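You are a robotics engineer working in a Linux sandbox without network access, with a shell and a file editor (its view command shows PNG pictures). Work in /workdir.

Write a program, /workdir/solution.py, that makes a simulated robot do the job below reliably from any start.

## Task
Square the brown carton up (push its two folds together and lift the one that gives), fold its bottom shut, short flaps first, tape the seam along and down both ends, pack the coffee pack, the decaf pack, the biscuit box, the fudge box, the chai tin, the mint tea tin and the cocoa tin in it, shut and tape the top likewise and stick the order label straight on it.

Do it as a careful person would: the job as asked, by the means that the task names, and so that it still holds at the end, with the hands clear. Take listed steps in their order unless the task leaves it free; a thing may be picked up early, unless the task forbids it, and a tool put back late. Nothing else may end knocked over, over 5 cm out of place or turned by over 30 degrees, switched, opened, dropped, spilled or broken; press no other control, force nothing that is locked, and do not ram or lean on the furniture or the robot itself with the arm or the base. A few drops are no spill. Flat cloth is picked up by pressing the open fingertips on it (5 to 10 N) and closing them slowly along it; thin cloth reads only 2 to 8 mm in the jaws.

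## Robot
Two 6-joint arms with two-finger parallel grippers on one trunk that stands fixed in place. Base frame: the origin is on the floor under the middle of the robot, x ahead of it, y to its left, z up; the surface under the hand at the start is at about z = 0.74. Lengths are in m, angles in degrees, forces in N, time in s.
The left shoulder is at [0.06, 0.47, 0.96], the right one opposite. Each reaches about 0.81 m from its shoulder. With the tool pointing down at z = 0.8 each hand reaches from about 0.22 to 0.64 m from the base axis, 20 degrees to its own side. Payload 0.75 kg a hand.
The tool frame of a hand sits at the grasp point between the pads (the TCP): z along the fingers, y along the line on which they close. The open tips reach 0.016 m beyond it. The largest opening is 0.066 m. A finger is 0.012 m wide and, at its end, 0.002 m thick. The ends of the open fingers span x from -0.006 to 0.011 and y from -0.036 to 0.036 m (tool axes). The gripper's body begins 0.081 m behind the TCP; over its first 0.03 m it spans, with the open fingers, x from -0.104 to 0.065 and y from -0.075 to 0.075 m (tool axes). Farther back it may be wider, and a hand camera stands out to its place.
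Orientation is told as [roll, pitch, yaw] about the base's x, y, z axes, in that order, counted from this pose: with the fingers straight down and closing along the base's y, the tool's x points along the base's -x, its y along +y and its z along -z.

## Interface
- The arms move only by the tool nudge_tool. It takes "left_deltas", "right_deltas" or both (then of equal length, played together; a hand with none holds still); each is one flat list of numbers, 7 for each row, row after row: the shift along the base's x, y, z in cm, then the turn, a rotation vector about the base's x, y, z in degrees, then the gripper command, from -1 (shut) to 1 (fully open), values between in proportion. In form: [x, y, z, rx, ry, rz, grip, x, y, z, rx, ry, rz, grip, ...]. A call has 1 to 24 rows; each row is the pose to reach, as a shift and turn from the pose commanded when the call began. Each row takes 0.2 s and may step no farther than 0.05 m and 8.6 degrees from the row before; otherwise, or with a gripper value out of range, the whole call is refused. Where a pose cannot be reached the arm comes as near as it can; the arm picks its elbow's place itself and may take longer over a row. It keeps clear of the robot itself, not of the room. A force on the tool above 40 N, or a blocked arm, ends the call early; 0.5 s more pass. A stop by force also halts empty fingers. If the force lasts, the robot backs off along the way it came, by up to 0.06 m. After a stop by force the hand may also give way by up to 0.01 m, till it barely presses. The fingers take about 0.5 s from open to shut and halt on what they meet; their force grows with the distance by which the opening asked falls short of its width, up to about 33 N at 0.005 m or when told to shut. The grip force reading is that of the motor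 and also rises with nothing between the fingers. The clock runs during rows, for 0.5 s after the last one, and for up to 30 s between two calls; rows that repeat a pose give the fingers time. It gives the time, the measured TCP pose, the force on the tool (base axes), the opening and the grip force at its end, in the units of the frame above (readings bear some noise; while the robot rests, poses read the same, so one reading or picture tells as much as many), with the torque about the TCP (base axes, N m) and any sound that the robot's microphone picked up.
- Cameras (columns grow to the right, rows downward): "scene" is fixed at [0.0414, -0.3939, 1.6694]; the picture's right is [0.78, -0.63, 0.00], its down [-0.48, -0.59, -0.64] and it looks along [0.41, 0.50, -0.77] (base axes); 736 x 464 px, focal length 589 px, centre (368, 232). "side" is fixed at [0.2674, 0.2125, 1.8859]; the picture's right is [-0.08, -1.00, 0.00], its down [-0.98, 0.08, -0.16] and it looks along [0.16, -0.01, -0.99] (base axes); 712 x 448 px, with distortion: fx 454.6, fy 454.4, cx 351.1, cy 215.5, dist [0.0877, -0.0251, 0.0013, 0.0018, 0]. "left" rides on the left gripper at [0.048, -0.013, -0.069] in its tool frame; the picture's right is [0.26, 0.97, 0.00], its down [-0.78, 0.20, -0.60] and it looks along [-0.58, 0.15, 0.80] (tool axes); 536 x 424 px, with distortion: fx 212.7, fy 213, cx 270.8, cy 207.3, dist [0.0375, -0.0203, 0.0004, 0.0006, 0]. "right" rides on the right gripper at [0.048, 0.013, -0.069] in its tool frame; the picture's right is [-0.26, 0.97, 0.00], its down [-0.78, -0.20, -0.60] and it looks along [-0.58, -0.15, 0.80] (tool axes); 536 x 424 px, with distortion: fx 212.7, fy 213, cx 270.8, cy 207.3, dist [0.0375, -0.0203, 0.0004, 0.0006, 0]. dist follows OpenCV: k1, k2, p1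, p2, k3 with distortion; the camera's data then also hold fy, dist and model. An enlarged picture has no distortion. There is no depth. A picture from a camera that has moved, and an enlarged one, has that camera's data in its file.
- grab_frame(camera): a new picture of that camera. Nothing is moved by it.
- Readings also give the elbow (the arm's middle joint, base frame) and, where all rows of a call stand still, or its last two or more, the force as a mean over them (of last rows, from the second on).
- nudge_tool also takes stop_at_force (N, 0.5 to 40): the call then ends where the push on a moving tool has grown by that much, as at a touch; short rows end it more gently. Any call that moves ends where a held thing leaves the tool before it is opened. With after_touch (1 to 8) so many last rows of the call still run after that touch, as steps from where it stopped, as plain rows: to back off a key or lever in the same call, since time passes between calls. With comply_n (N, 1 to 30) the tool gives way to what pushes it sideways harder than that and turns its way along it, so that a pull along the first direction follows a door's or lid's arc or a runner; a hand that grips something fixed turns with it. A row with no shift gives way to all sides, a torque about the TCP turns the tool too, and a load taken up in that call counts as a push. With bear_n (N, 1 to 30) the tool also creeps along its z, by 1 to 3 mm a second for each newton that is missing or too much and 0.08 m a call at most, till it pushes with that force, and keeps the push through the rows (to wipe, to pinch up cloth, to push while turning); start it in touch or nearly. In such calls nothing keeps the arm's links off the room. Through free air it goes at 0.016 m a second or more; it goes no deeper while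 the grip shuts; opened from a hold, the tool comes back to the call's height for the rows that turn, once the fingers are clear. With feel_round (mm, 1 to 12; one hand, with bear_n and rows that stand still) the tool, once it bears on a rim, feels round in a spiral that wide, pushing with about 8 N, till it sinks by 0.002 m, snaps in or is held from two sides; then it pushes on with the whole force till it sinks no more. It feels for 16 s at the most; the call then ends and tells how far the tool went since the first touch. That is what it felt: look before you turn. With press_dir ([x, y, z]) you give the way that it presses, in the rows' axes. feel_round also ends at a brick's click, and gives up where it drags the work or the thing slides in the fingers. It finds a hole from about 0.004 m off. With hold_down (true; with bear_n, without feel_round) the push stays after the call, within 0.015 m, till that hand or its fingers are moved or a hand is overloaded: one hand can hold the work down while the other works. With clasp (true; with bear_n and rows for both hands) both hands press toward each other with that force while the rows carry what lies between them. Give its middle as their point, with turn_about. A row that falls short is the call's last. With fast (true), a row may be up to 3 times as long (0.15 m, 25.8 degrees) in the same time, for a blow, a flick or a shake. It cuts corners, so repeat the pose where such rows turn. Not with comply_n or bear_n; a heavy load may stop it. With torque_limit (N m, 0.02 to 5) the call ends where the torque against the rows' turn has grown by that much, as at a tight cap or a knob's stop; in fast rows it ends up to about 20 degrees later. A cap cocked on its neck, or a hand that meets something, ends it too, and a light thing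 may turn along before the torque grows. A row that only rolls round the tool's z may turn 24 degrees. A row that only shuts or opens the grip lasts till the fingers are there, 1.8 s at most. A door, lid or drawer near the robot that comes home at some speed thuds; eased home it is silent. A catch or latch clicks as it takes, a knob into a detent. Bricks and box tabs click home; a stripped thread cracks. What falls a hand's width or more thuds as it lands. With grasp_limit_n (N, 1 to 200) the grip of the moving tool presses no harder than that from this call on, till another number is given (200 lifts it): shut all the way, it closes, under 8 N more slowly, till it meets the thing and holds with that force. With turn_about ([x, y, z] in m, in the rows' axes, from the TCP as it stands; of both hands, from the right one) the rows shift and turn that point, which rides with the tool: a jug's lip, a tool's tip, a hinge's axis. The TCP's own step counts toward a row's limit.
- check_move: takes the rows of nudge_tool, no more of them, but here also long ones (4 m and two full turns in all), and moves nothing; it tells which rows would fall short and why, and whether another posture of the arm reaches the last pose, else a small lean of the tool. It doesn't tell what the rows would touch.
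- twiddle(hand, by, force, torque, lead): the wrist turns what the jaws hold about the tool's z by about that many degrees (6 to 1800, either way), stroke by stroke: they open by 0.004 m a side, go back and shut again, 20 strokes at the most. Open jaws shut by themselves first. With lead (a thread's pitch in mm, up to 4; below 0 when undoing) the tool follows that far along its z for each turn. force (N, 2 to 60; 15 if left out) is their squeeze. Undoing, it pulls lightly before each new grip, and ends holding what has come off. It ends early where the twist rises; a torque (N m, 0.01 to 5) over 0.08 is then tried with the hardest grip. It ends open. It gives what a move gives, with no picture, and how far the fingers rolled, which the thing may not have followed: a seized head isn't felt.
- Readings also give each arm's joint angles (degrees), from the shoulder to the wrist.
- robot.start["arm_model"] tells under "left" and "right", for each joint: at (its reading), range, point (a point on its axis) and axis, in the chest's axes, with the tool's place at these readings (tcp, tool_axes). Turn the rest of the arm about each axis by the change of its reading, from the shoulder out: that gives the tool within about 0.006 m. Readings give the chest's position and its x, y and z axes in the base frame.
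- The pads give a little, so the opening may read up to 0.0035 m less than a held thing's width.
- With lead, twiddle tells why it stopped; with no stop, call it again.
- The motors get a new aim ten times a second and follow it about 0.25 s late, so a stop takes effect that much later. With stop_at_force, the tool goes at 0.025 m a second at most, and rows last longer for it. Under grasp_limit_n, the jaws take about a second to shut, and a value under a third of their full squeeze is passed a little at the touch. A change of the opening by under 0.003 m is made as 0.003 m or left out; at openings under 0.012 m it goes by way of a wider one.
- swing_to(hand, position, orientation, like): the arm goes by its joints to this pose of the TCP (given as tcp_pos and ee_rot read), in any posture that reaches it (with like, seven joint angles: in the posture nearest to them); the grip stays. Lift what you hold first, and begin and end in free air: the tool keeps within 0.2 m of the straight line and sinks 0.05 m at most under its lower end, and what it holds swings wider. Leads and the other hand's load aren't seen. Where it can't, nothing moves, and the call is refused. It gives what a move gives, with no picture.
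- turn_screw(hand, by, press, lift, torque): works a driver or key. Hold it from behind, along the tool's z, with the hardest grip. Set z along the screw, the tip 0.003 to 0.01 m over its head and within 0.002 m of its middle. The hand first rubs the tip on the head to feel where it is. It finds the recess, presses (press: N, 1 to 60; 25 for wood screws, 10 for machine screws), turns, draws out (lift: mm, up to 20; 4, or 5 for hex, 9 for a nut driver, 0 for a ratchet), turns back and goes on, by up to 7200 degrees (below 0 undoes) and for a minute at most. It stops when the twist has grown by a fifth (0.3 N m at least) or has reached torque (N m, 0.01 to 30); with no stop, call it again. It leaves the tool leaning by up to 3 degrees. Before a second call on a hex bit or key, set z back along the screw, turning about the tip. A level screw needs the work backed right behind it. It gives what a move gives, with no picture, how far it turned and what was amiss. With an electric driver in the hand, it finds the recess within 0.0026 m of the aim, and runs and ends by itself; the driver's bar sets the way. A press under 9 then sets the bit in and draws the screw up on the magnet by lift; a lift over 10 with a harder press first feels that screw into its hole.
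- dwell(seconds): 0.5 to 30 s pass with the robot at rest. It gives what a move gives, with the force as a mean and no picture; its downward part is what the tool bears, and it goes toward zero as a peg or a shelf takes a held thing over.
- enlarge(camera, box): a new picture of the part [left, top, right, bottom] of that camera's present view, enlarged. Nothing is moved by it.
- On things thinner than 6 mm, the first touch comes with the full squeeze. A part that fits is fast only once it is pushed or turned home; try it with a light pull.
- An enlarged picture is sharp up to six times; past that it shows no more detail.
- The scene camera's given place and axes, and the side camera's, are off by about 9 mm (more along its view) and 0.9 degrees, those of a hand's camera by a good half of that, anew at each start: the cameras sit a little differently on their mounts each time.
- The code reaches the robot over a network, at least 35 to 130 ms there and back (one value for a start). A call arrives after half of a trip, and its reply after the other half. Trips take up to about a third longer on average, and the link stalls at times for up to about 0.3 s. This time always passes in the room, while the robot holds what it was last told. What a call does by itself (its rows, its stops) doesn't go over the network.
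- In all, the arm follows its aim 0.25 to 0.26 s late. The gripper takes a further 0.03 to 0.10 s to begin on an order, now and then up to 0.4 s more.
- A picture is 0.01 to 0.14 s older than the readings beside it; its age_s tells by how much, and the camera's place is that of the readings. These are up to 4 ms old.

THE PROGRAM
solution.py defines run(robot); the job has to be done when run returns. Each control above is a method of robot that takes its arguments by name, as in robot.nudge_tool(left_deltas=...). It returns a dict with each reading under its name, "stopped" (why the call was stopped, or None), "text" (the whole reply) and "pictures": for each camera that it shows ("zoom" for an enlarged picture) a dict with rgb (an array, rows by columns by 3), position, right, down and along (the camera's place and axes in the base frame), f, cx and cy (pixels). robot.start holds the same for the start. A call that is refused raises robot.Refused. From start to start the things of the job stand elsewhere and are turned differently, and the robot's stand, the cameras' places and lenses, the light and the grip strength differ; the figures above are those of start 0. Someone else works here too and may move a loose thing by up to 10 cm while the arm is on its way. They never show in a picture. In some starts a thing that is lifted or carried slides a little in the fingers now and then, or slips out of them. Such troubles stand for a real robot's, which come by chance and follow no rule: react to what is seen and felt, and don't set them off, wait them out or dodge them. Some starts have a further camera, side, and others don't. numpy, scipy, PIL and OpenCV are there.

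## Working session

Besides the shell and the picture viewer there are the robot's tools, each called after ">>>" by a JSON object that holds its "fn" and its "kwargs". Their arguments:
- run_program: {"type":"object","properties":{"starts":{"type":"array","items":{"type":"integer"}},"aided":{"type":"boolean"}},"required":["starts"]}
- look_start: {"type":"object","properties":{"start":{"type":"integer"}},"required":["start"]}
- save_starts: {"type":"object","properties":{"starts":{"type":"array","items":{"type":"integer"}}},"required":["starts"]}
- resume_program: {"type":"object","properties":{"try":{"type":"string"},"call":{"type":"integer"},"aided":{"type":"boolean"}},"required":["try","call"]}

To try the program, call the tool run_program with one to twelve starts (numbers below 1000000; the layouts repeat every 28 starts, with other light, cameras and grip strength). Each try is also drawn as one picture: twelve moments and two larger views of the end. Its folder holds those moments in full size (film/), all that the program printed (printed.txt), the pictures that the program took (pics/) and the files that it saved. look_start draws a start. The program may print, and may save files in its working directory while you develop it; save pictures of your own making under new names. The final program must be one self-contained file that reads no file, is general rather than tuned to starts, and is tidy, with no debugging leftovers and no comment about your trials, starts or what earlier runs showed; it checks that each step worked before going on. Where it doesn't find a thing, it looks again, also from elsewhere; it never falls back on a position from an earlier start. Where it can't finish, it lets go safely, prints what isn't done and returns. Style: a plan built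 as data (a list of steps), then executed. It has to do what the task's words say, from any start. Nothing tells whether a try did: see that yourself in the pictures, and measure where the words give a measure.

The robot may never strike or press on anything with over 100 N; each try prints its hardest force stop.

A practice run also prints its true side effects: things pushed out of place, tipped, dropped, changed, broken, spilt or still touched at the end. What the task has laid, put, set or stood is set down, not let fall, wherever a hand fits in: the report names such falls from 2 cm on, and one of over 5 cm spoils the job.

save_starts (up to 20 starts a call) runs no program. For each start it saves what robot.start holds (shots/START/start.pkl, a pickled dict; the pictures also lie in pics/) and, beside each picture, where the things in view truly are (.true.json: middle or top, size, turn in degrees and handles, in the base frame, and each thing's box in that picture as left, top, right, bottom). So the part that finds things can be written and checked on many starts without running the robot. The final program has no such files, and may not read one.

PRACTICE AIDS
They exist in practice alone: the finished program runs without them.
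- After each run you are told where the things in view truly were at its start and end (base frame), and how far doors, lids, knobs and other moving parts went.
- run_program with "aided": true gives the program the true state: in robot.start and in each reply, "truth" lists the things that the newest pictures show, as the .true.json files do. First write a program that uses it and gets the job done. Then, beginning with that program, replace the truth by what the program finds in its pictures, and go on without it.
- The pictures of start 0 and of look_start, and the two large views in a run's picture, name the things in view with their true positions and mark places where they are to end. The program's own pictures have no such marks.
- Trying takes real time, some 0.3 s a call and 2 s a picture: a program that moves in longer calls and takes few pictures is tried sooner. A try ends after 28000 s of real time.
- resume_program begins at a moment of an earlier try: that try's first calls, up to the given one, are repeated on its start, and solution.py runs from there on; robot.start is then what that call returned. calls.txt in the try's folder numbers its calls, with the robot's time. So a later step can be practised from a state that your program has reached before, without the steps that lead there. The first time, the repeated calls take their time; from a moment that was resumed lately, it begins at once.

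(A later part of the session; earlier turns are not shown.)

```bash
cd /workdir; cat src/tape.py src/plan.py src/label.py
```

```text
# ---------------------------------------------------------------- the job: taping

GUN_HANDLE = vec(-0.052, -0.017, 0.029)
GUN_GRIP = Pose(GUN_HANDLE, tool_axes(lean(48, 0), -Y))
ROLLER = 0.012  # its radius


class HeldGun(Thing):
    """The gun in a hand; its state is how far it has slid and turned in the fingers."""

    def __init__(self, gun, arm):
        super().__init__(gun.name, gun.parts, gun.blocks)
        self.gun, self.arm = gun, arm
        self.arrange(np.zeros(6))

    def arrange(self, state):
        self.state = np.array(state, float)
        self.arm.carry(self.gun, GUN_GRIP.inv() @ Pose(GUN_HANDLE + state[:3], from_turn(state[3:])) @ Pose(-GUN_HANDLE))
        self.pose = self.arm.pose @ self.arm.in_hand

    def hand_for(self, top, x, z, pitch):
        """The tool pose that has the gun upright over the seam, nose down by a pitch, with its roller at x, z."""
        return top @ Pose((x, 0, z), rot(Y, pitch) @ rot(X, 90)) @ Pose(-self.gun.contact) @ self.arm.in_hand.inv()


class Taper(Folder):
    """Works the tape gun."""

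    def over_gun(self, pose):
        """The hand's poses, by height, over its pose at the lying gun; a little askew if the wrist can't turn so far."""
        over = lambda twist: lambda height: pose.turned(Z, twist).shifted(height * Z)
        return best_of([(less(ease(self.right, [over(twist)(0.09), over(twist)(0)], enough=3), abs(twist) / 10), over(twist))
                        for twist in range(-12, 13, 2)], "reach the gun")

    def take_gun(self):
        rig, right, gun = self.rig, self.right, self.gun
        over = lambda height: self.over_gun(gun.pose @ GUN_GRIP)(height)
        self.approach(gun, lambda: ({right: [over(0.09), over(0.05)]}, None))
        rig.move(right, over(0.03), grip=jaws(0.052), speed=0.1)
        rig.move(right, over(0.0), speed=0.08)
        if not 0.017 < rig.grip(right, 0, hold=4, grasp_limit_n=200) < 0.027:
            raise Failed("the gun's handle isn't between the fingers")
        self.held, gun.on_table = HeldGun(gun, right), False
        rig.push(right, right.aim.shifted(0.08 * Z), speed=0.1)
        self.check_gun()

    def check_gun(self):
        """Sees how far the gun has slid and swung in the fingers."""
        views, held, fits = [self.rig.look(self.right)], self.held, []
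        known = held.state
        for slide in (0, 0.008, -0.008, 0.016):
            for swing in (0, 7, -7, -14):
                held.arrange(known + vec(slide, 0, 0, 0, swing, 0))
                fits.append((refine(views, held, (0.01, 0.001, 0.005, 1.5, 8, 2)), held.state))
        fit, state = max(fits, key=lambda fit: fit[0])
        held.arrange(state if fit > 0.5 else known)
        if fit <= 0.5:
            raise Failed("the gun isn't in the hand as it should be")

    def put_gun(self):
        """Lays the gun back where it was found."""
        rig, right, gun = self.rig, self.right, self.gun
        over = lambda height: self.over_gun(gun.pose @ Pose(-self.held.state[0] * X) @ GUN_GRIP)(height)
        for _ in range(3):
            if gun.on_table and np.all(np.abs(wrap(gun.state - self.gun_home)) < (0.02, 0.02, 15)):
                return
            if gun.on_table:
                self.take_gun()
            gun.arrange(self.gun_home)
            rig.travel({right: [over(0.06)]}, speed=0.15, spin=30)
            self.check_gun()
            rig.move(right, over(0.018), speed=0.1)
            rig.settle(right, within=0.003)
            self.set_down(right, over(0.002), 0.052)
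            rig.move(right, right.aim.shifted(0.07 * Z), grip=1)
            if not self.confirm(gun, [rig.look(right)]):
                self.find(gun)
        raise Failed("the gun isn't back in its place")

    def roll(self, way, normal=Z, force=0.0, extra=0.0):
        """Rolls the gun through points (x, z, pitch) on a face of the carton; gives the extra load that keeps up the force."""
        rig, left, right, top = self.rig, self.left, self.right, self.carton.top
        for point in way:
            push = -(force + extra) * top.R @ normal
            rig.follow({right: [self.held.hand_for(top, *point)], left: [self.holding]}, speed=0.06, spin=25, touching=self.arms,
                       loads={right: push, left: -16 * Z - 0.3 * push * vec(1, 1, 0)})
            extra = np.clip(extra + 0.5 * (force - right.felt() @ top.R @ normal), -0.3 * force, 0.3 * force + 4 * normal[2]) if force else 0.0
        return extra

    def hop(self, *way):
        """Takes the gun through the air to its next face."""
        self.rig.move(self.right, *[self.held.hand_for(self.carton.top, *point) for point in way], speed=0.08, spin=25)
        self.check_gun()
        self.rig.move(self.right, self.held.hand_for(self.carton.top, *way[-1]))
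        self.rig.settle(self.right, within=0.003)

    def tape(self, far, near):
        """Runs the tape up the far end, along the seam and down the near end, so far on each, and cuts it there."""
        rig, left, right, top = self.rig, self.left, self.right, self.carton.top
        wall, along = LENGTH / 2 + BOARD + ROLLER, lambda *xs: [(x, ROLLER + BOARD / 2, np.interp(x, [-0.115, 0.115], [35, 60])) for x in xs]
        rig.travel({right: [self.held.hand_for(top, wall + 0.03, 0.0, 72)]}, speed=0.15, spin=30)
        for force in (7, 8, 9.5):
            self.hop((wall + 0.02, -far, 76))
            rig.sounds.clear()
            self.roll([(wall, -far, 76), (wall, -far, 76), (wall, 0.02 - far, 75), (wall, -0.03, 73), (wall, -0.012, 70)], X, force)
            if "rip" in rig.sounds:
                break
            self.roll([(wall + 0.02, -0.012, 70)])
        else:
            raise Failed("the tape doesn't take on the far end")
        self.roll([(wall + 0.002, -0.004, 69)])
        self.hop((wall + 0.002, 0.022, 65), (0.112, 0.022, 60))
        extra = self.roll(along(0.11, 0.11, 0.085, 0.06, 0.04), Z, 9, 2)
        self.holding = top @ fingertip(vec(-0.02, 0.062, 0), tool_axes(lean(45, -90), -X))
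        rig.move(left, left.aim.shifted(0.02 * Z), self.holding.shifted(0.03 * Z + 0.02 * top.R[:, 1]), self.holding.shifted(0.012 * Z), speed=0.1)
        self.roll(along(0.04, 0.01, -0.02, -0.05, -0.08, -0.104), Z, 9, extra)
        self.roll([(-0.116, 0.018, 34)])
        self.hop((-wall - 0.012, 0.018, 33), (-wall - 0.012, -0.014, 30))
        self.roll([(-wall, -0.014, 30), (-wall, -0.016, 30), (-wall, -0.032, 31), (-wall, -near, 35)], -X, 7)
        for pitch in (41, 47, 54, 60, 66):
            if "snap" not in rig.sounds:
                self.roll([(-wall, -near, pitch)], -X, 4)
        self.roll([(-wall - 0.03, -near, 50)])
        rig.move(right, self.held.hand_for(top, -wall - 0.03, 0.04, 50), speed=0.1)
        if "snap" not in rig.sounds:
            raise Failed("the tape isn't cut")
        rig.move(left, left.aim.shifted(0.02 * Z), left.aim.back(0.08).shifted(0.03 * Z))

    def is_taped(self):
        """Whether the upper flaps lie shut, with tape along the seam and down both ends."""
        views, top = self.watch(), self.carton.top
        if not self.are_folded(LONG, 82) or taped_share(views, top, SEAM) < 0.85:
            return False
        for end in (1, -1):
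            line = [(end * (LENGTH / 2 + BOARD), 0, z) for z in np.linspace(-0.012, -0.03, 7)]
            pose = self.rig.vantage(self.right, top @ line[3], [top @ vec(end * x, -y, z) for x, y, z in
                                                                ((0.25, 0.06, 0.12), (0.22, 0.1, 0.1), (0.2, 0.1, 0.16), (0.19, 0.15, 0.2))])
            if pose:
                self.rig.travel({self.right: [pose, pose]})
                views = [self.rig.look(self.right)]
            if taped_share(views, top, line) < 0.6:
                return False
        return True
# ---------------------------------------------------------------- the plan


class Job(Labeller):
    def let_go(self):
        """Draws the hands back from whatever they are at, and sets down what they still hold."""
        rig = self.rig
        for arm in self.arms:
            if arm.holds and arm.holds is not self.label and arm.opening < 0.01:
                arm.holds.on_table = True
                arm.carry()
            if not arm.holds:
                rig.grip(arm, max(0.04, arm.opening), grasp_limit_n=200)
            room, pose = rig.clearance(arm, arm.opening), arm.aim
            ways = [[pose.back(0.05).shifted(0.03 * Z)], [pose.shifted(0.06 * Z)], [pose.back(0.04)], [pose.shifted(0.1 * Z), pose.shifted(0.2 * Z)]]
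            way = max((way for way in ways if ease(arm, way)), default=[pose],
                      key=lambda way: min(room(way[-1]), 0.02) + min(room(pose.toward(way[0], 0.5)), 0.01))
            rig.move(arm, *way, speed=0.1)
        for arm in self.arms:
            if arm.holds in self.goods.values():
                self.put_aside(arm)
        if not self.gun.on_table:
            self.put_gun()

    def recover(self):
        self.let_go()
        if self.carton.pose:
            self.watch()


SHUT_AND_TAPE = [(Job.fold_long,), (Job.take_gun,), (Job.tape, 0.07, 0.055), (Job.put_gun,)]
# stages: what is to be done, the steps that do it, and the check that tells whether it is
PLAN = [
    ("find the things", [(Job.survey,)], (Job.are_found,)),
    ("make room for the carton", [(Job.make_room,)], (Job.has_room,)),
    ("square the carton up", [(Job.square,)], (Job.is_square,)),
    ("stand it up", [(Job.stand_up,)], (Job.is_standing,)),
    ("fold the bottom's short flaps", [(Job.shift, 90, 0.02), (Job.fold_short, 150, (45, 0))], (Job.are_folded, SHORT, 70)),
    ("shut and tape the bottom", [(Job.shift, -18, 0.02), *SHUT_AND_TAPE], (Job.is_taped,)),
    ("turn the carton over", [(Job.turn_over,)], (Job.is_open_side_up,)),
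    *[("pack the " + name, [(Job.watch,), (Job.shift, PACKING_YAW, 0.003), (Job.pack, name)], (Job.is_packed, name)) for name in SLOTS],
    ("fold the top's short flaps", [(Job.watch,), (Job.shift, -68, 0.003), (Job.fold_short, 122, (32, 8))], (Job.are_folded, SHORT, 55)),
    ("fold a long flap over them", [(Job.trap_short,)], (Job.are_folded, LONG[:1], 25)),
    ("shut and tape the top", [(Job.shift, -18, 0.003), *SHUT_AND_TAPE], (Job.is_taped,)),
    ("stick the label on", [(Job.take_label,), (Job.stick_label,)], (Job.is_labelled,)),
]
TRIES = 4


def do_stage(job, name, steps, check):
    """Does a stage's steps till its check is passed; after a mishap, the check tells whether they are still needed."""
    call = lambda step, *arguments: step(job, *arguments)
    for attempt in range(TRIES):
        try:
            if attempt:
                job.recover()
                if call(*check):
                    return True
            for step in steps:
                call(*step)
            if call(*check):
                return True
            print("%s: it didn't work" % name)
        except (Failed, job.rig.robot.Refused) as trouble:
            print("%s: %s" % (name, trouble))
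    return False


def run(robot):
    job = Job(robot)
    for done, stage in enumerate(PLAN):
        if not do_stage(job, *stage):
            print("Not done: " + "; ".join(name for name, _, _ in PLAN[done:]))
            try:
                job.let_go()
            except (Failed, robot.Refused) as trouble:
                print("letting go: %s" % trouble)
            return
    print("Done.")
# ---------------------------------------------------------------- the job: the label

LABEL_PLACE = Pose((0, -0.043, BOARD / 2))  # on the carton's top, beside the seam
LABEL_BEND = vec(-0.019, 0, 0)  # where the label bends when its free end is raised


class Labeller(Packer):
    """Takes the label from its feeder and sticks it on."""

    def take_label(self):
        """Pinches the label's free end, bending it up, and peels the label off its feeder."""
        rig, right, label = self.rig, self.right, self.label
        sheet = lambda: label.pose @ Pose(label.size[2] * Z)
        beside = lambda frame, grip, *way: [frame @ Pose((x, 0, z)) @ grip for x, z in way]
        coming, leaving = [(-0.08, 0.05), (-0.04, -0.012), (-0.004, -0.012)], [(-0.02, 0.004), (-0.07, 0.045), (-0.09, 0.105)]

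        def plan():
            room, options = rig.clearance(right, 0.03, self.obstacles(label)), []
            for tilt, skew, roll in product((30, 35, 42), (10, -10, 20, -20, 30, -30), (1, -1)):
                grip = Pose(LABEL_BEND, rot(Y, tilt)) @ fingertip(-0.022 * X, rot(Z, skew) @ tool_axes(X, roll * Z))
                scores = [ease(right, beside(sheet(), grip, *coming, *leaving), room),
                          ease(right, beside(self.carton.top @ LABEL_PLACE, grip, (0.024, 0.1), (0, 0), (-0.06, 0.04)))]
                options.append((less(all(scores) and sum(scores) or None, abs(tilt - 35) / 3 + abs(skew) / 10), grip))
            grip = best_of(options, "take the label")
            return {right: beside(sheet(), grip, coming[0])}, grip

        self.stand_back(self.left)
        grip = self.approach(label, plan)
        rig.move(right, right.aim, right.aim, *beside(sheet(), grip, coming[1]), grip=jaws(0.03), speed=0.1, grasp_limit_n=200)
        rig.settle(right)
        rig.move(right, *beside(sheet(), grip, coming[2]), speed=0.05)
        rig.settle(right)
        rig.push(right, sheet() @ grip, grip=-1, hold=3)
        right.carry(label, (Pose(label.size[2] * Z) @ grip).inv())
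        rig.push(right, *beside(sheet(), grip, *leaving))

    def stick_label(self):
        """Lays the hanging label down from its far end, holds it with one finger while the other hand lets go, and smooths it."""
        rig, left, right = self.rig, self.left, self.right
        place = lambda: self.carton.top @ LABEL_PLACE
        grip = Pose(-self.label.size[2] * Z) @ right.in_hand.inv()
        hand = lambda *way: [place() @ Pose((x, 0, z)) @ grip for x, z in way]
        finger = lambda x, z=0.0: place() @ fingertip(vec(x, 0, z), tool_axes(lean(52, -80), -X))
        rig.travel({right: hand((0.024, 0.11))}, speed=0.15, spin=30)
        if not self.confirm(self.carton, [rig.look(left)]):
            self.watch(left)
        rig.move(right, *hand((0.024, 0.077)), speed=0.1)
        rig.settle(right)
        rig.push(right, *hand((0.024, 0.052), (0.008, 0.027), (-0.001, 0.007)))
        right.carry()
        rig.travel({left: [finger(0.03, 0.05), finger(0.03, 0.015)]}, grip=-1)
        rig.settle(left)
        rig.push(left, finger(0.03), load=-8 * Z)
        rig.grip(right, 0.01, hold=2)
        rig.push(right, *hand((-0.016, 0.007), (-0.034, 0.009), (-0.064, 0.04)))
        rig.move(left, finger(0.03, 0.03))
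        self.stand_back(right)
        rig.move(left, finger(0.045, 0.015))
        rig.push(left, finger(0.045), finger(0.0), finger(-0.045), load=-8 * Z)
        rig.move(left, finger(-0.045, 0.05))

    def is_labelled(self):
        """Whether the label lies flat and straight on the carton's top."""
        self.stand_back(*self.arms)
        views, top = [self.rig.look(arm) for arm in self.arms], self.carton.top @ Pose(Z * BOARD / 2)
        stuck = order_label(top.p[2] - TABLE)
        if not self.pick_out(stuck, views, around(top.p, 0.1)):
            return False
        return abs(wrap(stuck.state[2] - self.carton.state[2], 90)) < 6
```

```bash
cd /workdir; cat src/pack.py; cat logs.sh u5.py off.py
```

```text
# ---------------------------------------------------------------- the job: packing

PACKING_YAW, FLOOR, WORK_RADIUS = -55, -0.0965, 0.165
SLOTS = {"coffee pack": (-0.055, 0.058), "decaf pack": (0.055, 0.058), "biscuit box": (-0.045, -0.058), "fudge box": (0.06, -0.058),
         "chai tin": (0.06, -0.003), "mint tea tin": (0, -0.003), "cocoa tin": (-0.06, -0.003)}


def way_down(pose):
    """The poses by which a hand comes to a good."""
    return [pose.back(0.08).shifted(0.025 * Z), pose.back(0.022).shifted(0.015 * Z), pose]


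def pushed_round(item, end, side, angle):
    """A good's pose once a push on a long side, near an end, has turned it so far."""
    pivot = -end * X * (0.27 * norm(item.size[:2])) ** 2 / (item.size[0] / 2 - 0.011)
    return item.pose.turned(Z, -end * side * angle, item.pose @ pivot)


def way_round(item, end, side, angle, axes):
    """The poses by which shut fingers with these axes push a good round."""
    def hand(share, off=0.0, up=0.0):
        pose = pushed_round(item, end, side, angle * share)
        off += 0.006 + max(0.0, 0.014 * side * pose.R[:, 1] @ axes[:, 2] / -axes[2, 2])
        return fingertip(pose @ (item.size * vec(end / 2, side / 2, 1) + vec(-0.011 * end, side * off, up - 0.014)), axes)
    return [hand(0, 0.01, 0.03).back(0.06), hand(0, 0.01, 0.025), hand(0, 0.01), *map(hand, np.linspace(0, 1, 5)), hand(1, 0.008, 0.02).back(0.05)]


def way_in(arm, top, item, grasp):
    """The best way of a good from above the carton into its slot, with its score; goods along a wall go in tilted."""
    (x, y), options = SLOTS[item.name], []
    row = round(y / 0.06)
    for yaw, tilt, dx in product((0, 180), (20, 24, 28) if row else (0,), (0, -0.008, 0.008)):
        slot = Pose((x + dx, y, FLOOR + 0.003), rot(Z, yaw)).turned(X, row * tilt, vec(0, y - row * item.size[1] / 2, FLOOR + 0.003))
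        hull = slot @ grasp @ HAND_HULL
        fit = (vec(LENGTH, WIDTH) / 2 - np.abs(hull[hull[:, 2] < FLAP + 0.012, :2])).min()
        if fit > 0.005:
            low = top @ slot @ grasp
            above = [low.shifted(0.22 * Z).turned(np.cross(low.p - arm.shoulder, Z), turn) for turn in (0, 10, 20, 30)]
            way = [next((pose for pose in above if arm.slack(pose) > 5), above[-1]), low.shifted(0.11 * Z), low]
            options.append((less(ease(arm, way, enough=6), abs(dx) / 0.01 + tilt / 15 - min(fit, 0.012) / 0.0015), way))
    return max((option for option in options if option[0] is not None), key=lambda option: option[0], default=None)


def packing_carton():
    """The carton as it is to stand for packing."""
    carton = Carton()
    carton.lying = False
    carton.arrange(np.r_[SPOT, PACKING_YAW, 90, np.full(4, 90), np.zeros(4)])
    return carton


class Packer(Taper):
    """Moves the goods."""

    def picks(self, item, blocks, pose=None):
        """The free ways to take a good by its long sides: (score, (arm, the good's turn that the grasp is told in, grasp))."""
        spare = 0.4 * (item.size[0] - item.size[1])
        for arm in self.arms:
            room = self.rig.clearance(arm, 0.064, blocks)
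            for along, tilt, yaw in product({0.0, -spare, spare}, (0, -12, 12, -24, 24, -33, 33, -41, 41, -48, 48), range(0, 360, item.period)):
                turn, grasp = Pose(R=rot(Z, yaw)), fingertip(vec(along, 0, item.size[2] - 0.018), tool_axes(lean(tilt, 0), Y))
                way = way_down((pose or item.pose) @ turn @ grasp)
                score = ease(arm, way[::-1]) and room(way[0]) > 0.01 and ease(arm, way[:0:-1], room, 8)
                if score:
                    yield score - abs(along) / 0.01 - 2 * (tilt / 30) ** 2, (arm, turn, grasp)

    def turns(self, item, blocks):
        """The free ways to turn a good on the table so that it can then be gripped: (score, (arm, manner))."""
        for end, side, angle in product((1, -1), (1, -1), (25, 40, 55, 70)):
            pose = pushed_round(item, end, side, angle)
            then = gap_to(blocks[1:], pose @ item.balls[:, :3]) > 0.028 and sorted(score for score, _ in self.picks(item, blocks, pose))
            for arm in self.arms if then else []:
                room, out = self.rig.clearance(arm, 0, blocks), unit((item.pose.p - arm.shoulder) * vec(1, 1, 0))
                for tilt, roll in product((15, 25, 33, 40), (1, -1)):
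                    manner = end, side, angle, tool_axes(out * math.tan(math.radians(tilt)) - Z, roll * np.cross(Z, out))
                    way = way_round(item, *manner)
                    score = ease(arm, way) and ease(arm, way, room, 6)
                    if score:
                        yield score + then[-1] + min(len(then), 12) / 2 - tilt / 8 - angle / 30, (arm, manner)

    def plan_packing(self, item, carton):
        """The best pick that takes a good straight into a carton, if there is one."""
        best = (-np.inf, None)
        for score, (arm, turn, grasp) in sorted(self.picks(item, self.obstacles(item, self.carton) + carton.bulk()), key=lambda pick: -pick[0]):
            way = score + 14 > best[0] and way_in(arm, carton.top, item, grasp)
            if way and score + way[0] > best[0]:
                best = (score + way[0], (arm, turn, grasp))
        return best[1]

    def lift(self, item, choose):
        """Takes a good up by the pick that `choose` gives; gives the arm that has it."""
        rig = self.rig

        def plan():
            arm, turn, grasp = pick = choose()
            self.stand_back(rig.other(arm))
            return {arm: way_down(item.pose @ turn @ grasp)[:2]}, pick

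        arm, turn, grasp = self.approach(item, plan)
        way = way_down(item.pose @ turn @ grasp)
        rig.move(arm, way[1], way[2], speed=0.08)
        if not -0.008 < rig.grip(arm, 0, hold=9, grasp_limit_n=12) - item.size[1] < 0.007:
            raise Failed("the %s isn't between the fingers" % item.name)
        item.on_table = False
        arm.carry(item, grasp.inv())
        rig.push(arm, way[1], way[0], speed=0.1)
        return arm

    def turn(self, item):
        """Turns a far good with a fingertip till it points to the arm."""
        rig = self.rig

        def plan():
            arm, manner = best_of(self.turns(item, self.obstacles(item)), "reach the " + item.name)
            self.stand_back(rig.other(arm))
            return {arm: way_round(item, *manner)[:2]}, (arm, manner)

        arm, manner = self.approach(item, plan)
        way = way_round(item, *manner)
        rig.grip(arm, 0, grasp_limit_n=200)
        rig.move(arm, way[1], way[2], speed=0.06)
        rig.push(arm, *way[3:], speed=0.04)
        item.arrange(place_of(pushed_round(item, *manner[:3])))
        self.find(item)

    def spare_place(self, arm, busy):
        """The hand's way to a free place, outside some circles, from where the good that it holds can be packed."""
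        item, carton, blocks = arm.holds, self.carton, self.obstacles()[1:]
        room, came_from = self.rig.clearance(arm, 0.066, blocks), item.state
        busy = busy + [(SPOT, WORK_RADIUS + 0.06)] + [(carton.state[:2] + (0, y), 0.13) for y in (-0.3, 0.17) if carton.lying]
        spots = [vec(x, y, TABLE) for x in np.arange(0.29, 0.63, 0.025) for y in np.arange(-0.45, 0.56, 0.025)
                 if all(norm(at - (x, y)) > radius for at, radius in busy)]
        cost = lambda spot: (norm(spot[:2] - came_from[:2]) - 5 * min(gap_to(blocks, [spot]), 0.09)
                             + 3 * max(0.55, min(norm((spot - other.shoulder)[:2]) for other in self.arms)))
        for spot in sorted(spots, key=cost)[:80]:
            for yaw in range(0, 360, 30):
                item.arrange([*spot[:2], yaw])
                way = way_down(item.pose @ arm.in_hand.inv())
                free = gap_to(blocks, item.pose @ item.balls[:, :3]) > 0.045 and ease(arm, way[::-1])
                if free and (ease(arm, way, room) or 0) > 7 and self.plan_packing(item, packing_carton()):
                    return way
        raise Failed("there is no place for the " + item.name)

    def put_aside(self, arm, *busy):
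        way = self.spare_place(arm, list(busy))
        self.rig.travel({arm: way[:2]})
        self.rig.settle(arm)
        self.set_down(arm, way[2], 0.066)
        self.rig.move(arm, way[1], way[0], speed=0.12)

    def can_move(self, item, blocks):
        return any(self.picks(item, blocks)) or any(self.turns(item, blocks))

    def fetch(self, item):
        """Brings a good to where it is out of the way and easier to pack from, or else the neighbour that hems it in."""
        busy = []
        if not self.can_move(item, self.obstacles(item)):
            busy.append((item.state[:2], 0.25))
            near = sorted((other for other in self.goods.values() if other is not item and other.on_table and other.gap(item.state) < 0.2
                           and self.can_move(other, self.obstacles(other))), key=lambda other: other.gap(item.state))
            item = next((other for other in near if self.can_move(item, self.obstacles(item, other))), (near + [item])[0])
        if any(self.picks(item, self.obstacles(item))):
            self.put_aside(self.lift(item, lambda: best_of(self.picks(item, self.obstacles(item)), "take the " + item.name)), *busy)
        else:
            self.turn(item)

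    def in_the_way(self):
        """The goods that lie where the carton is to be worked on, or that no hand could get at once it stands there."""
        blocks = ROOM + packing_carton().bulk()
        return [item for item in self.goods.values() if item.gap(SPOT) < WORK_RADIUS or not self.can_move(item, blocks)]

    def make_room(self):
        for item in self.in_the_way():
            self.fetch(item)

    def has_room(self):
        return not self.in_the_way()

    def pack(self, name):
        rig, item, carton = self.rig, self.goods[name], self.carton

        def choose():
            for _ in range(4):
                pick = self.plan_packing(item, carton)
                if pick:
                    return pick
                self.fetch(item)
            raise Failed("there is no way to pack the " + name)

        arm = self.lift(item, choose)
        way = way_in(arm, carton.top, item, arm.in_hand.inv())[1]
        rig.travel({arm: way[:1]})
        if not self.confirm(carton, [rig.look(rig.other(arm))]):
            raise Failed("the carton has moved")
        rig.move(arm, way[1], speed=0.12)
        rig.settle(arm)
        self.set_down(arm, way[2], item.size[1] + 0.008, speed=0.08)
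        item.on_table = False
        rig.push(arm, way[1], way[0], speed=0.12)

    def sees_inside(self, item):
        """Looks down into the carton for a good."""
        floor = self.carton.top @ Pose(FLOOR * Z)
        for arm in self.arms:
            for x, y, z in ((0, 0.01, 0.34), (-0.05, 0.04, 0.33), (0.03, 0.07, 0.33)):
                pose = self.rig.vantage(arm, floor.p, [floor.p + vec(x, y * arm.side, z)])
                if pose:
                    self.rig.travel({arm: [pose, pose]}, grip=1)
                    place, fit = search([self.rig.look(arm)], item, around(floor.p, 0.11))
                    if fit > 0.4 and np.all(np.abs(floor.inv() @ vec(*place[:2], TABLE))[:2] < (LENGTH / 2, WIDTH / 2)):
                        return True
            self.stand_back(arm)
        return False

    def is_packed(self, name):
        """Looks for a good where it was left, in the carton or on the table, and if it isn't seen there, in the other place."""
        item = self.goods[name]
        here, there = (self.seek, self.sees_inside) if item.on_table else (self.sees_inside, self.seek)
        if not here(item) and there(item):
            item.on_table = not item.on_table
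        return not item.on_table
#!/bin/bash
# logs.sh n [grep-v pattern]: logs of the last n runs, with call numbers for the steps
cd /workdir; for R in $(ls -d runs/* | sort -t/ -k2 -n | tail -${1:-1}); do echo "== $R"; python3 - $R "${2:-^$}" <<'PY'
import sys,re
R=sys.argv[1]
try: calls=[(int(l.split()[0]),float(l.split()[1])) for l in open(R+'/calls.txt') if l[0].isdigit()]
except Exception: calls=[]
for l in open(R+'/log.txt'):
    l=l.rstrip()
    if re.search(sys.argv[2],l): continue
    m=re.match(r'(STEP|ALL).* t=([\d.]+)',l)
    if m and calls: l+=' call %d'%min(calls,key=lambda c:abs(c[1]-float(m[2])))[0]
    print(l[:260])
PY
done
from off import *
LAY=pickle.load(open('lay.pkl','rb'))
def setup(s):
    D=LAY[s]
    for t in job.things:
        tr=next((v for k,v in D.items() if k.endswith(t.name)),None)
        if tr: t.arrange([*tr['centre'][:2],tr['yaw']+(90 if t is job.label else 0)])
    c=D['brown carton']; F=Pose(c['centre'],rot(Z,c['yaw']+90)); g=F@vec(0.01,-0.44,0); job.gun.arrange([g[0],g[1],10+c['yaw']+90])
    carton.lying=False; carton.arrange(np.r_[SPOT,-55,90,[90]*4,[0]*4]); return c
def park():
    for arm in job.arms:
        target=carton.pose.p+0.02*Z; P=rig.vantage(arm,target,[vec(target[0]-0.04,target[1]+0.3*arm.side,1.14)]); arm.joints=arm.postures(P)[0][0]; arm.pose=arm.aim=P
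if __name__=='__main__':
  setup(0); park(); print(L.pose.p,R.pose.p)
  for s in range(14):
    setup(s); out=[]; t0=time.time(); done=[]
    for item in job.goods.values():
        bl=job.obstacles(item,*done); p=job.plan_packing(item,carton.top,bl); done.append(item)
        if p: out.append(p[0].name[0]); continue
        best=lambda b: max(job.picks(item,ANYHOW,b),key=lambda p:p[0],default=None)
        f=best(bl); g=f or best(ROOM+carton.bulk()); h=g or best(ROOM)
        out.append('%s%s:%s'%(item.name[:4],ints(1000*item.state[:2]),('F%s%.0f'%(f[1].name[0],f[0]) if f else 'blocked' if g else 'early%s%.0f'%(h[1].name[0],h[0]) if h else 'NONE')))
    print(s,*out,'gap %.0f'%(1000*min(i.gap(SPOT) for i in job.goods.values())),'%.1fs'%(time.time()-t0))
import sys,pickle,json,glob,os,types,time
exec(''.join(open(f'/workdir/src/{n}.py').read()+'\n' for n in 'core see calib rig job fold tape pack label plan'.split() if os.path.exists(f'/workdir/src/{n}.py')))
from PIL import Image
np.set_printoptions(precision=4, suppress=True, linewidth=200)
def ints(v): return '(' + ','.join(str(int(round(float(x)))) for x in v) + ')'
start=pickle.load(open('/workdir/shots/0/start.pkl','rb'))
job=Job(types.SimpleNamespace(start=start)); L,R=job.arms; rig=job.rig; carton=job.carton
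def load(f):
    d=pickle.load(open(f,'rb')); V=[]
    for s in d['views']:
        v=View.__new__(View); v.rgb=cv2.imdecode(s['jpg'],1); v.pose=Pose(*s['pose']); v.K,v.dist=s['K'],s['dist']; v.size=np.array(v.rgb.shape[1::-1]); v.masks={}
        v.clear=np.unpackbits(s['clear'])[:v.size.prod()].reshape(v.size[::-1])>0; v.balance(s['grey']); v.arm=L if s['arm']=='left' else R; v.hand=Pose(*s['tool']); V.append(v)
    carton.lying=d['carton'][1]
    if d['carton'][0] is not None: carton.arrange(d['carton'][0])
    for t in job.things:
        if d['things'][t.name] is not None and len(d['things'][t.name])==3: t.arrange(d['things'][t.name])
    return V,d
def draw(v,*things,gain=1.3):
    im=np.clip(v.rgb*float(gain),0,255).astype(np.uint8)
    for t in things:
        for p in t.pieces:
            for _,E in p.parts:
                for a,b,*_ in E:
                    P=p.pose@np.linspace(a,b,6)
                    if ((v.pose.inv()@P)[:,2]>0.01).all(): cv2.polylines(im,[np.int32((v.project(P)-0.5)*16)],False,(0,255,255),1,cv2.LINE_AA,4)
    return im
def sheet(ims,cols=3,scale=1.0):
    ims=list(ims); ims+=[ims[0]*0]*(-len(ims)%cols)
    Image.fromarray(cv2.resize(np.vstack([np.hstack(ims[i:i+cols]) for i in range(0,len(ims),cols)]),None,fx=scale,fy=scale,interpolation=cv2.INTER_AREA)).save('/workdir/v/a.png')
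def why(arm,pose):
    (q,_),span=arm.postures(pose); hull=pose@HAND_HULL
    v={'lo%d'%np.argmin(q-JOINT_RANGE[:,0]):(q-JOINT_RANGE[:,0]).min(),'hi%d'%np.argmin(JOINT_RANGE[:,1]-q):(JOINT_RANGE[:,1]-q).min(),'sing':q[4]-8,'span':(UPPER_ARM+FOREARM-0.003-span)/0.003,'beam':np.maximum(hull[:,0]-BEAM_FRONT,hull[:,2]-BEAM_TOP).min()/0.003}
    k=min(v,key=v.get); return '%s:%d'%(k,v[k])
```

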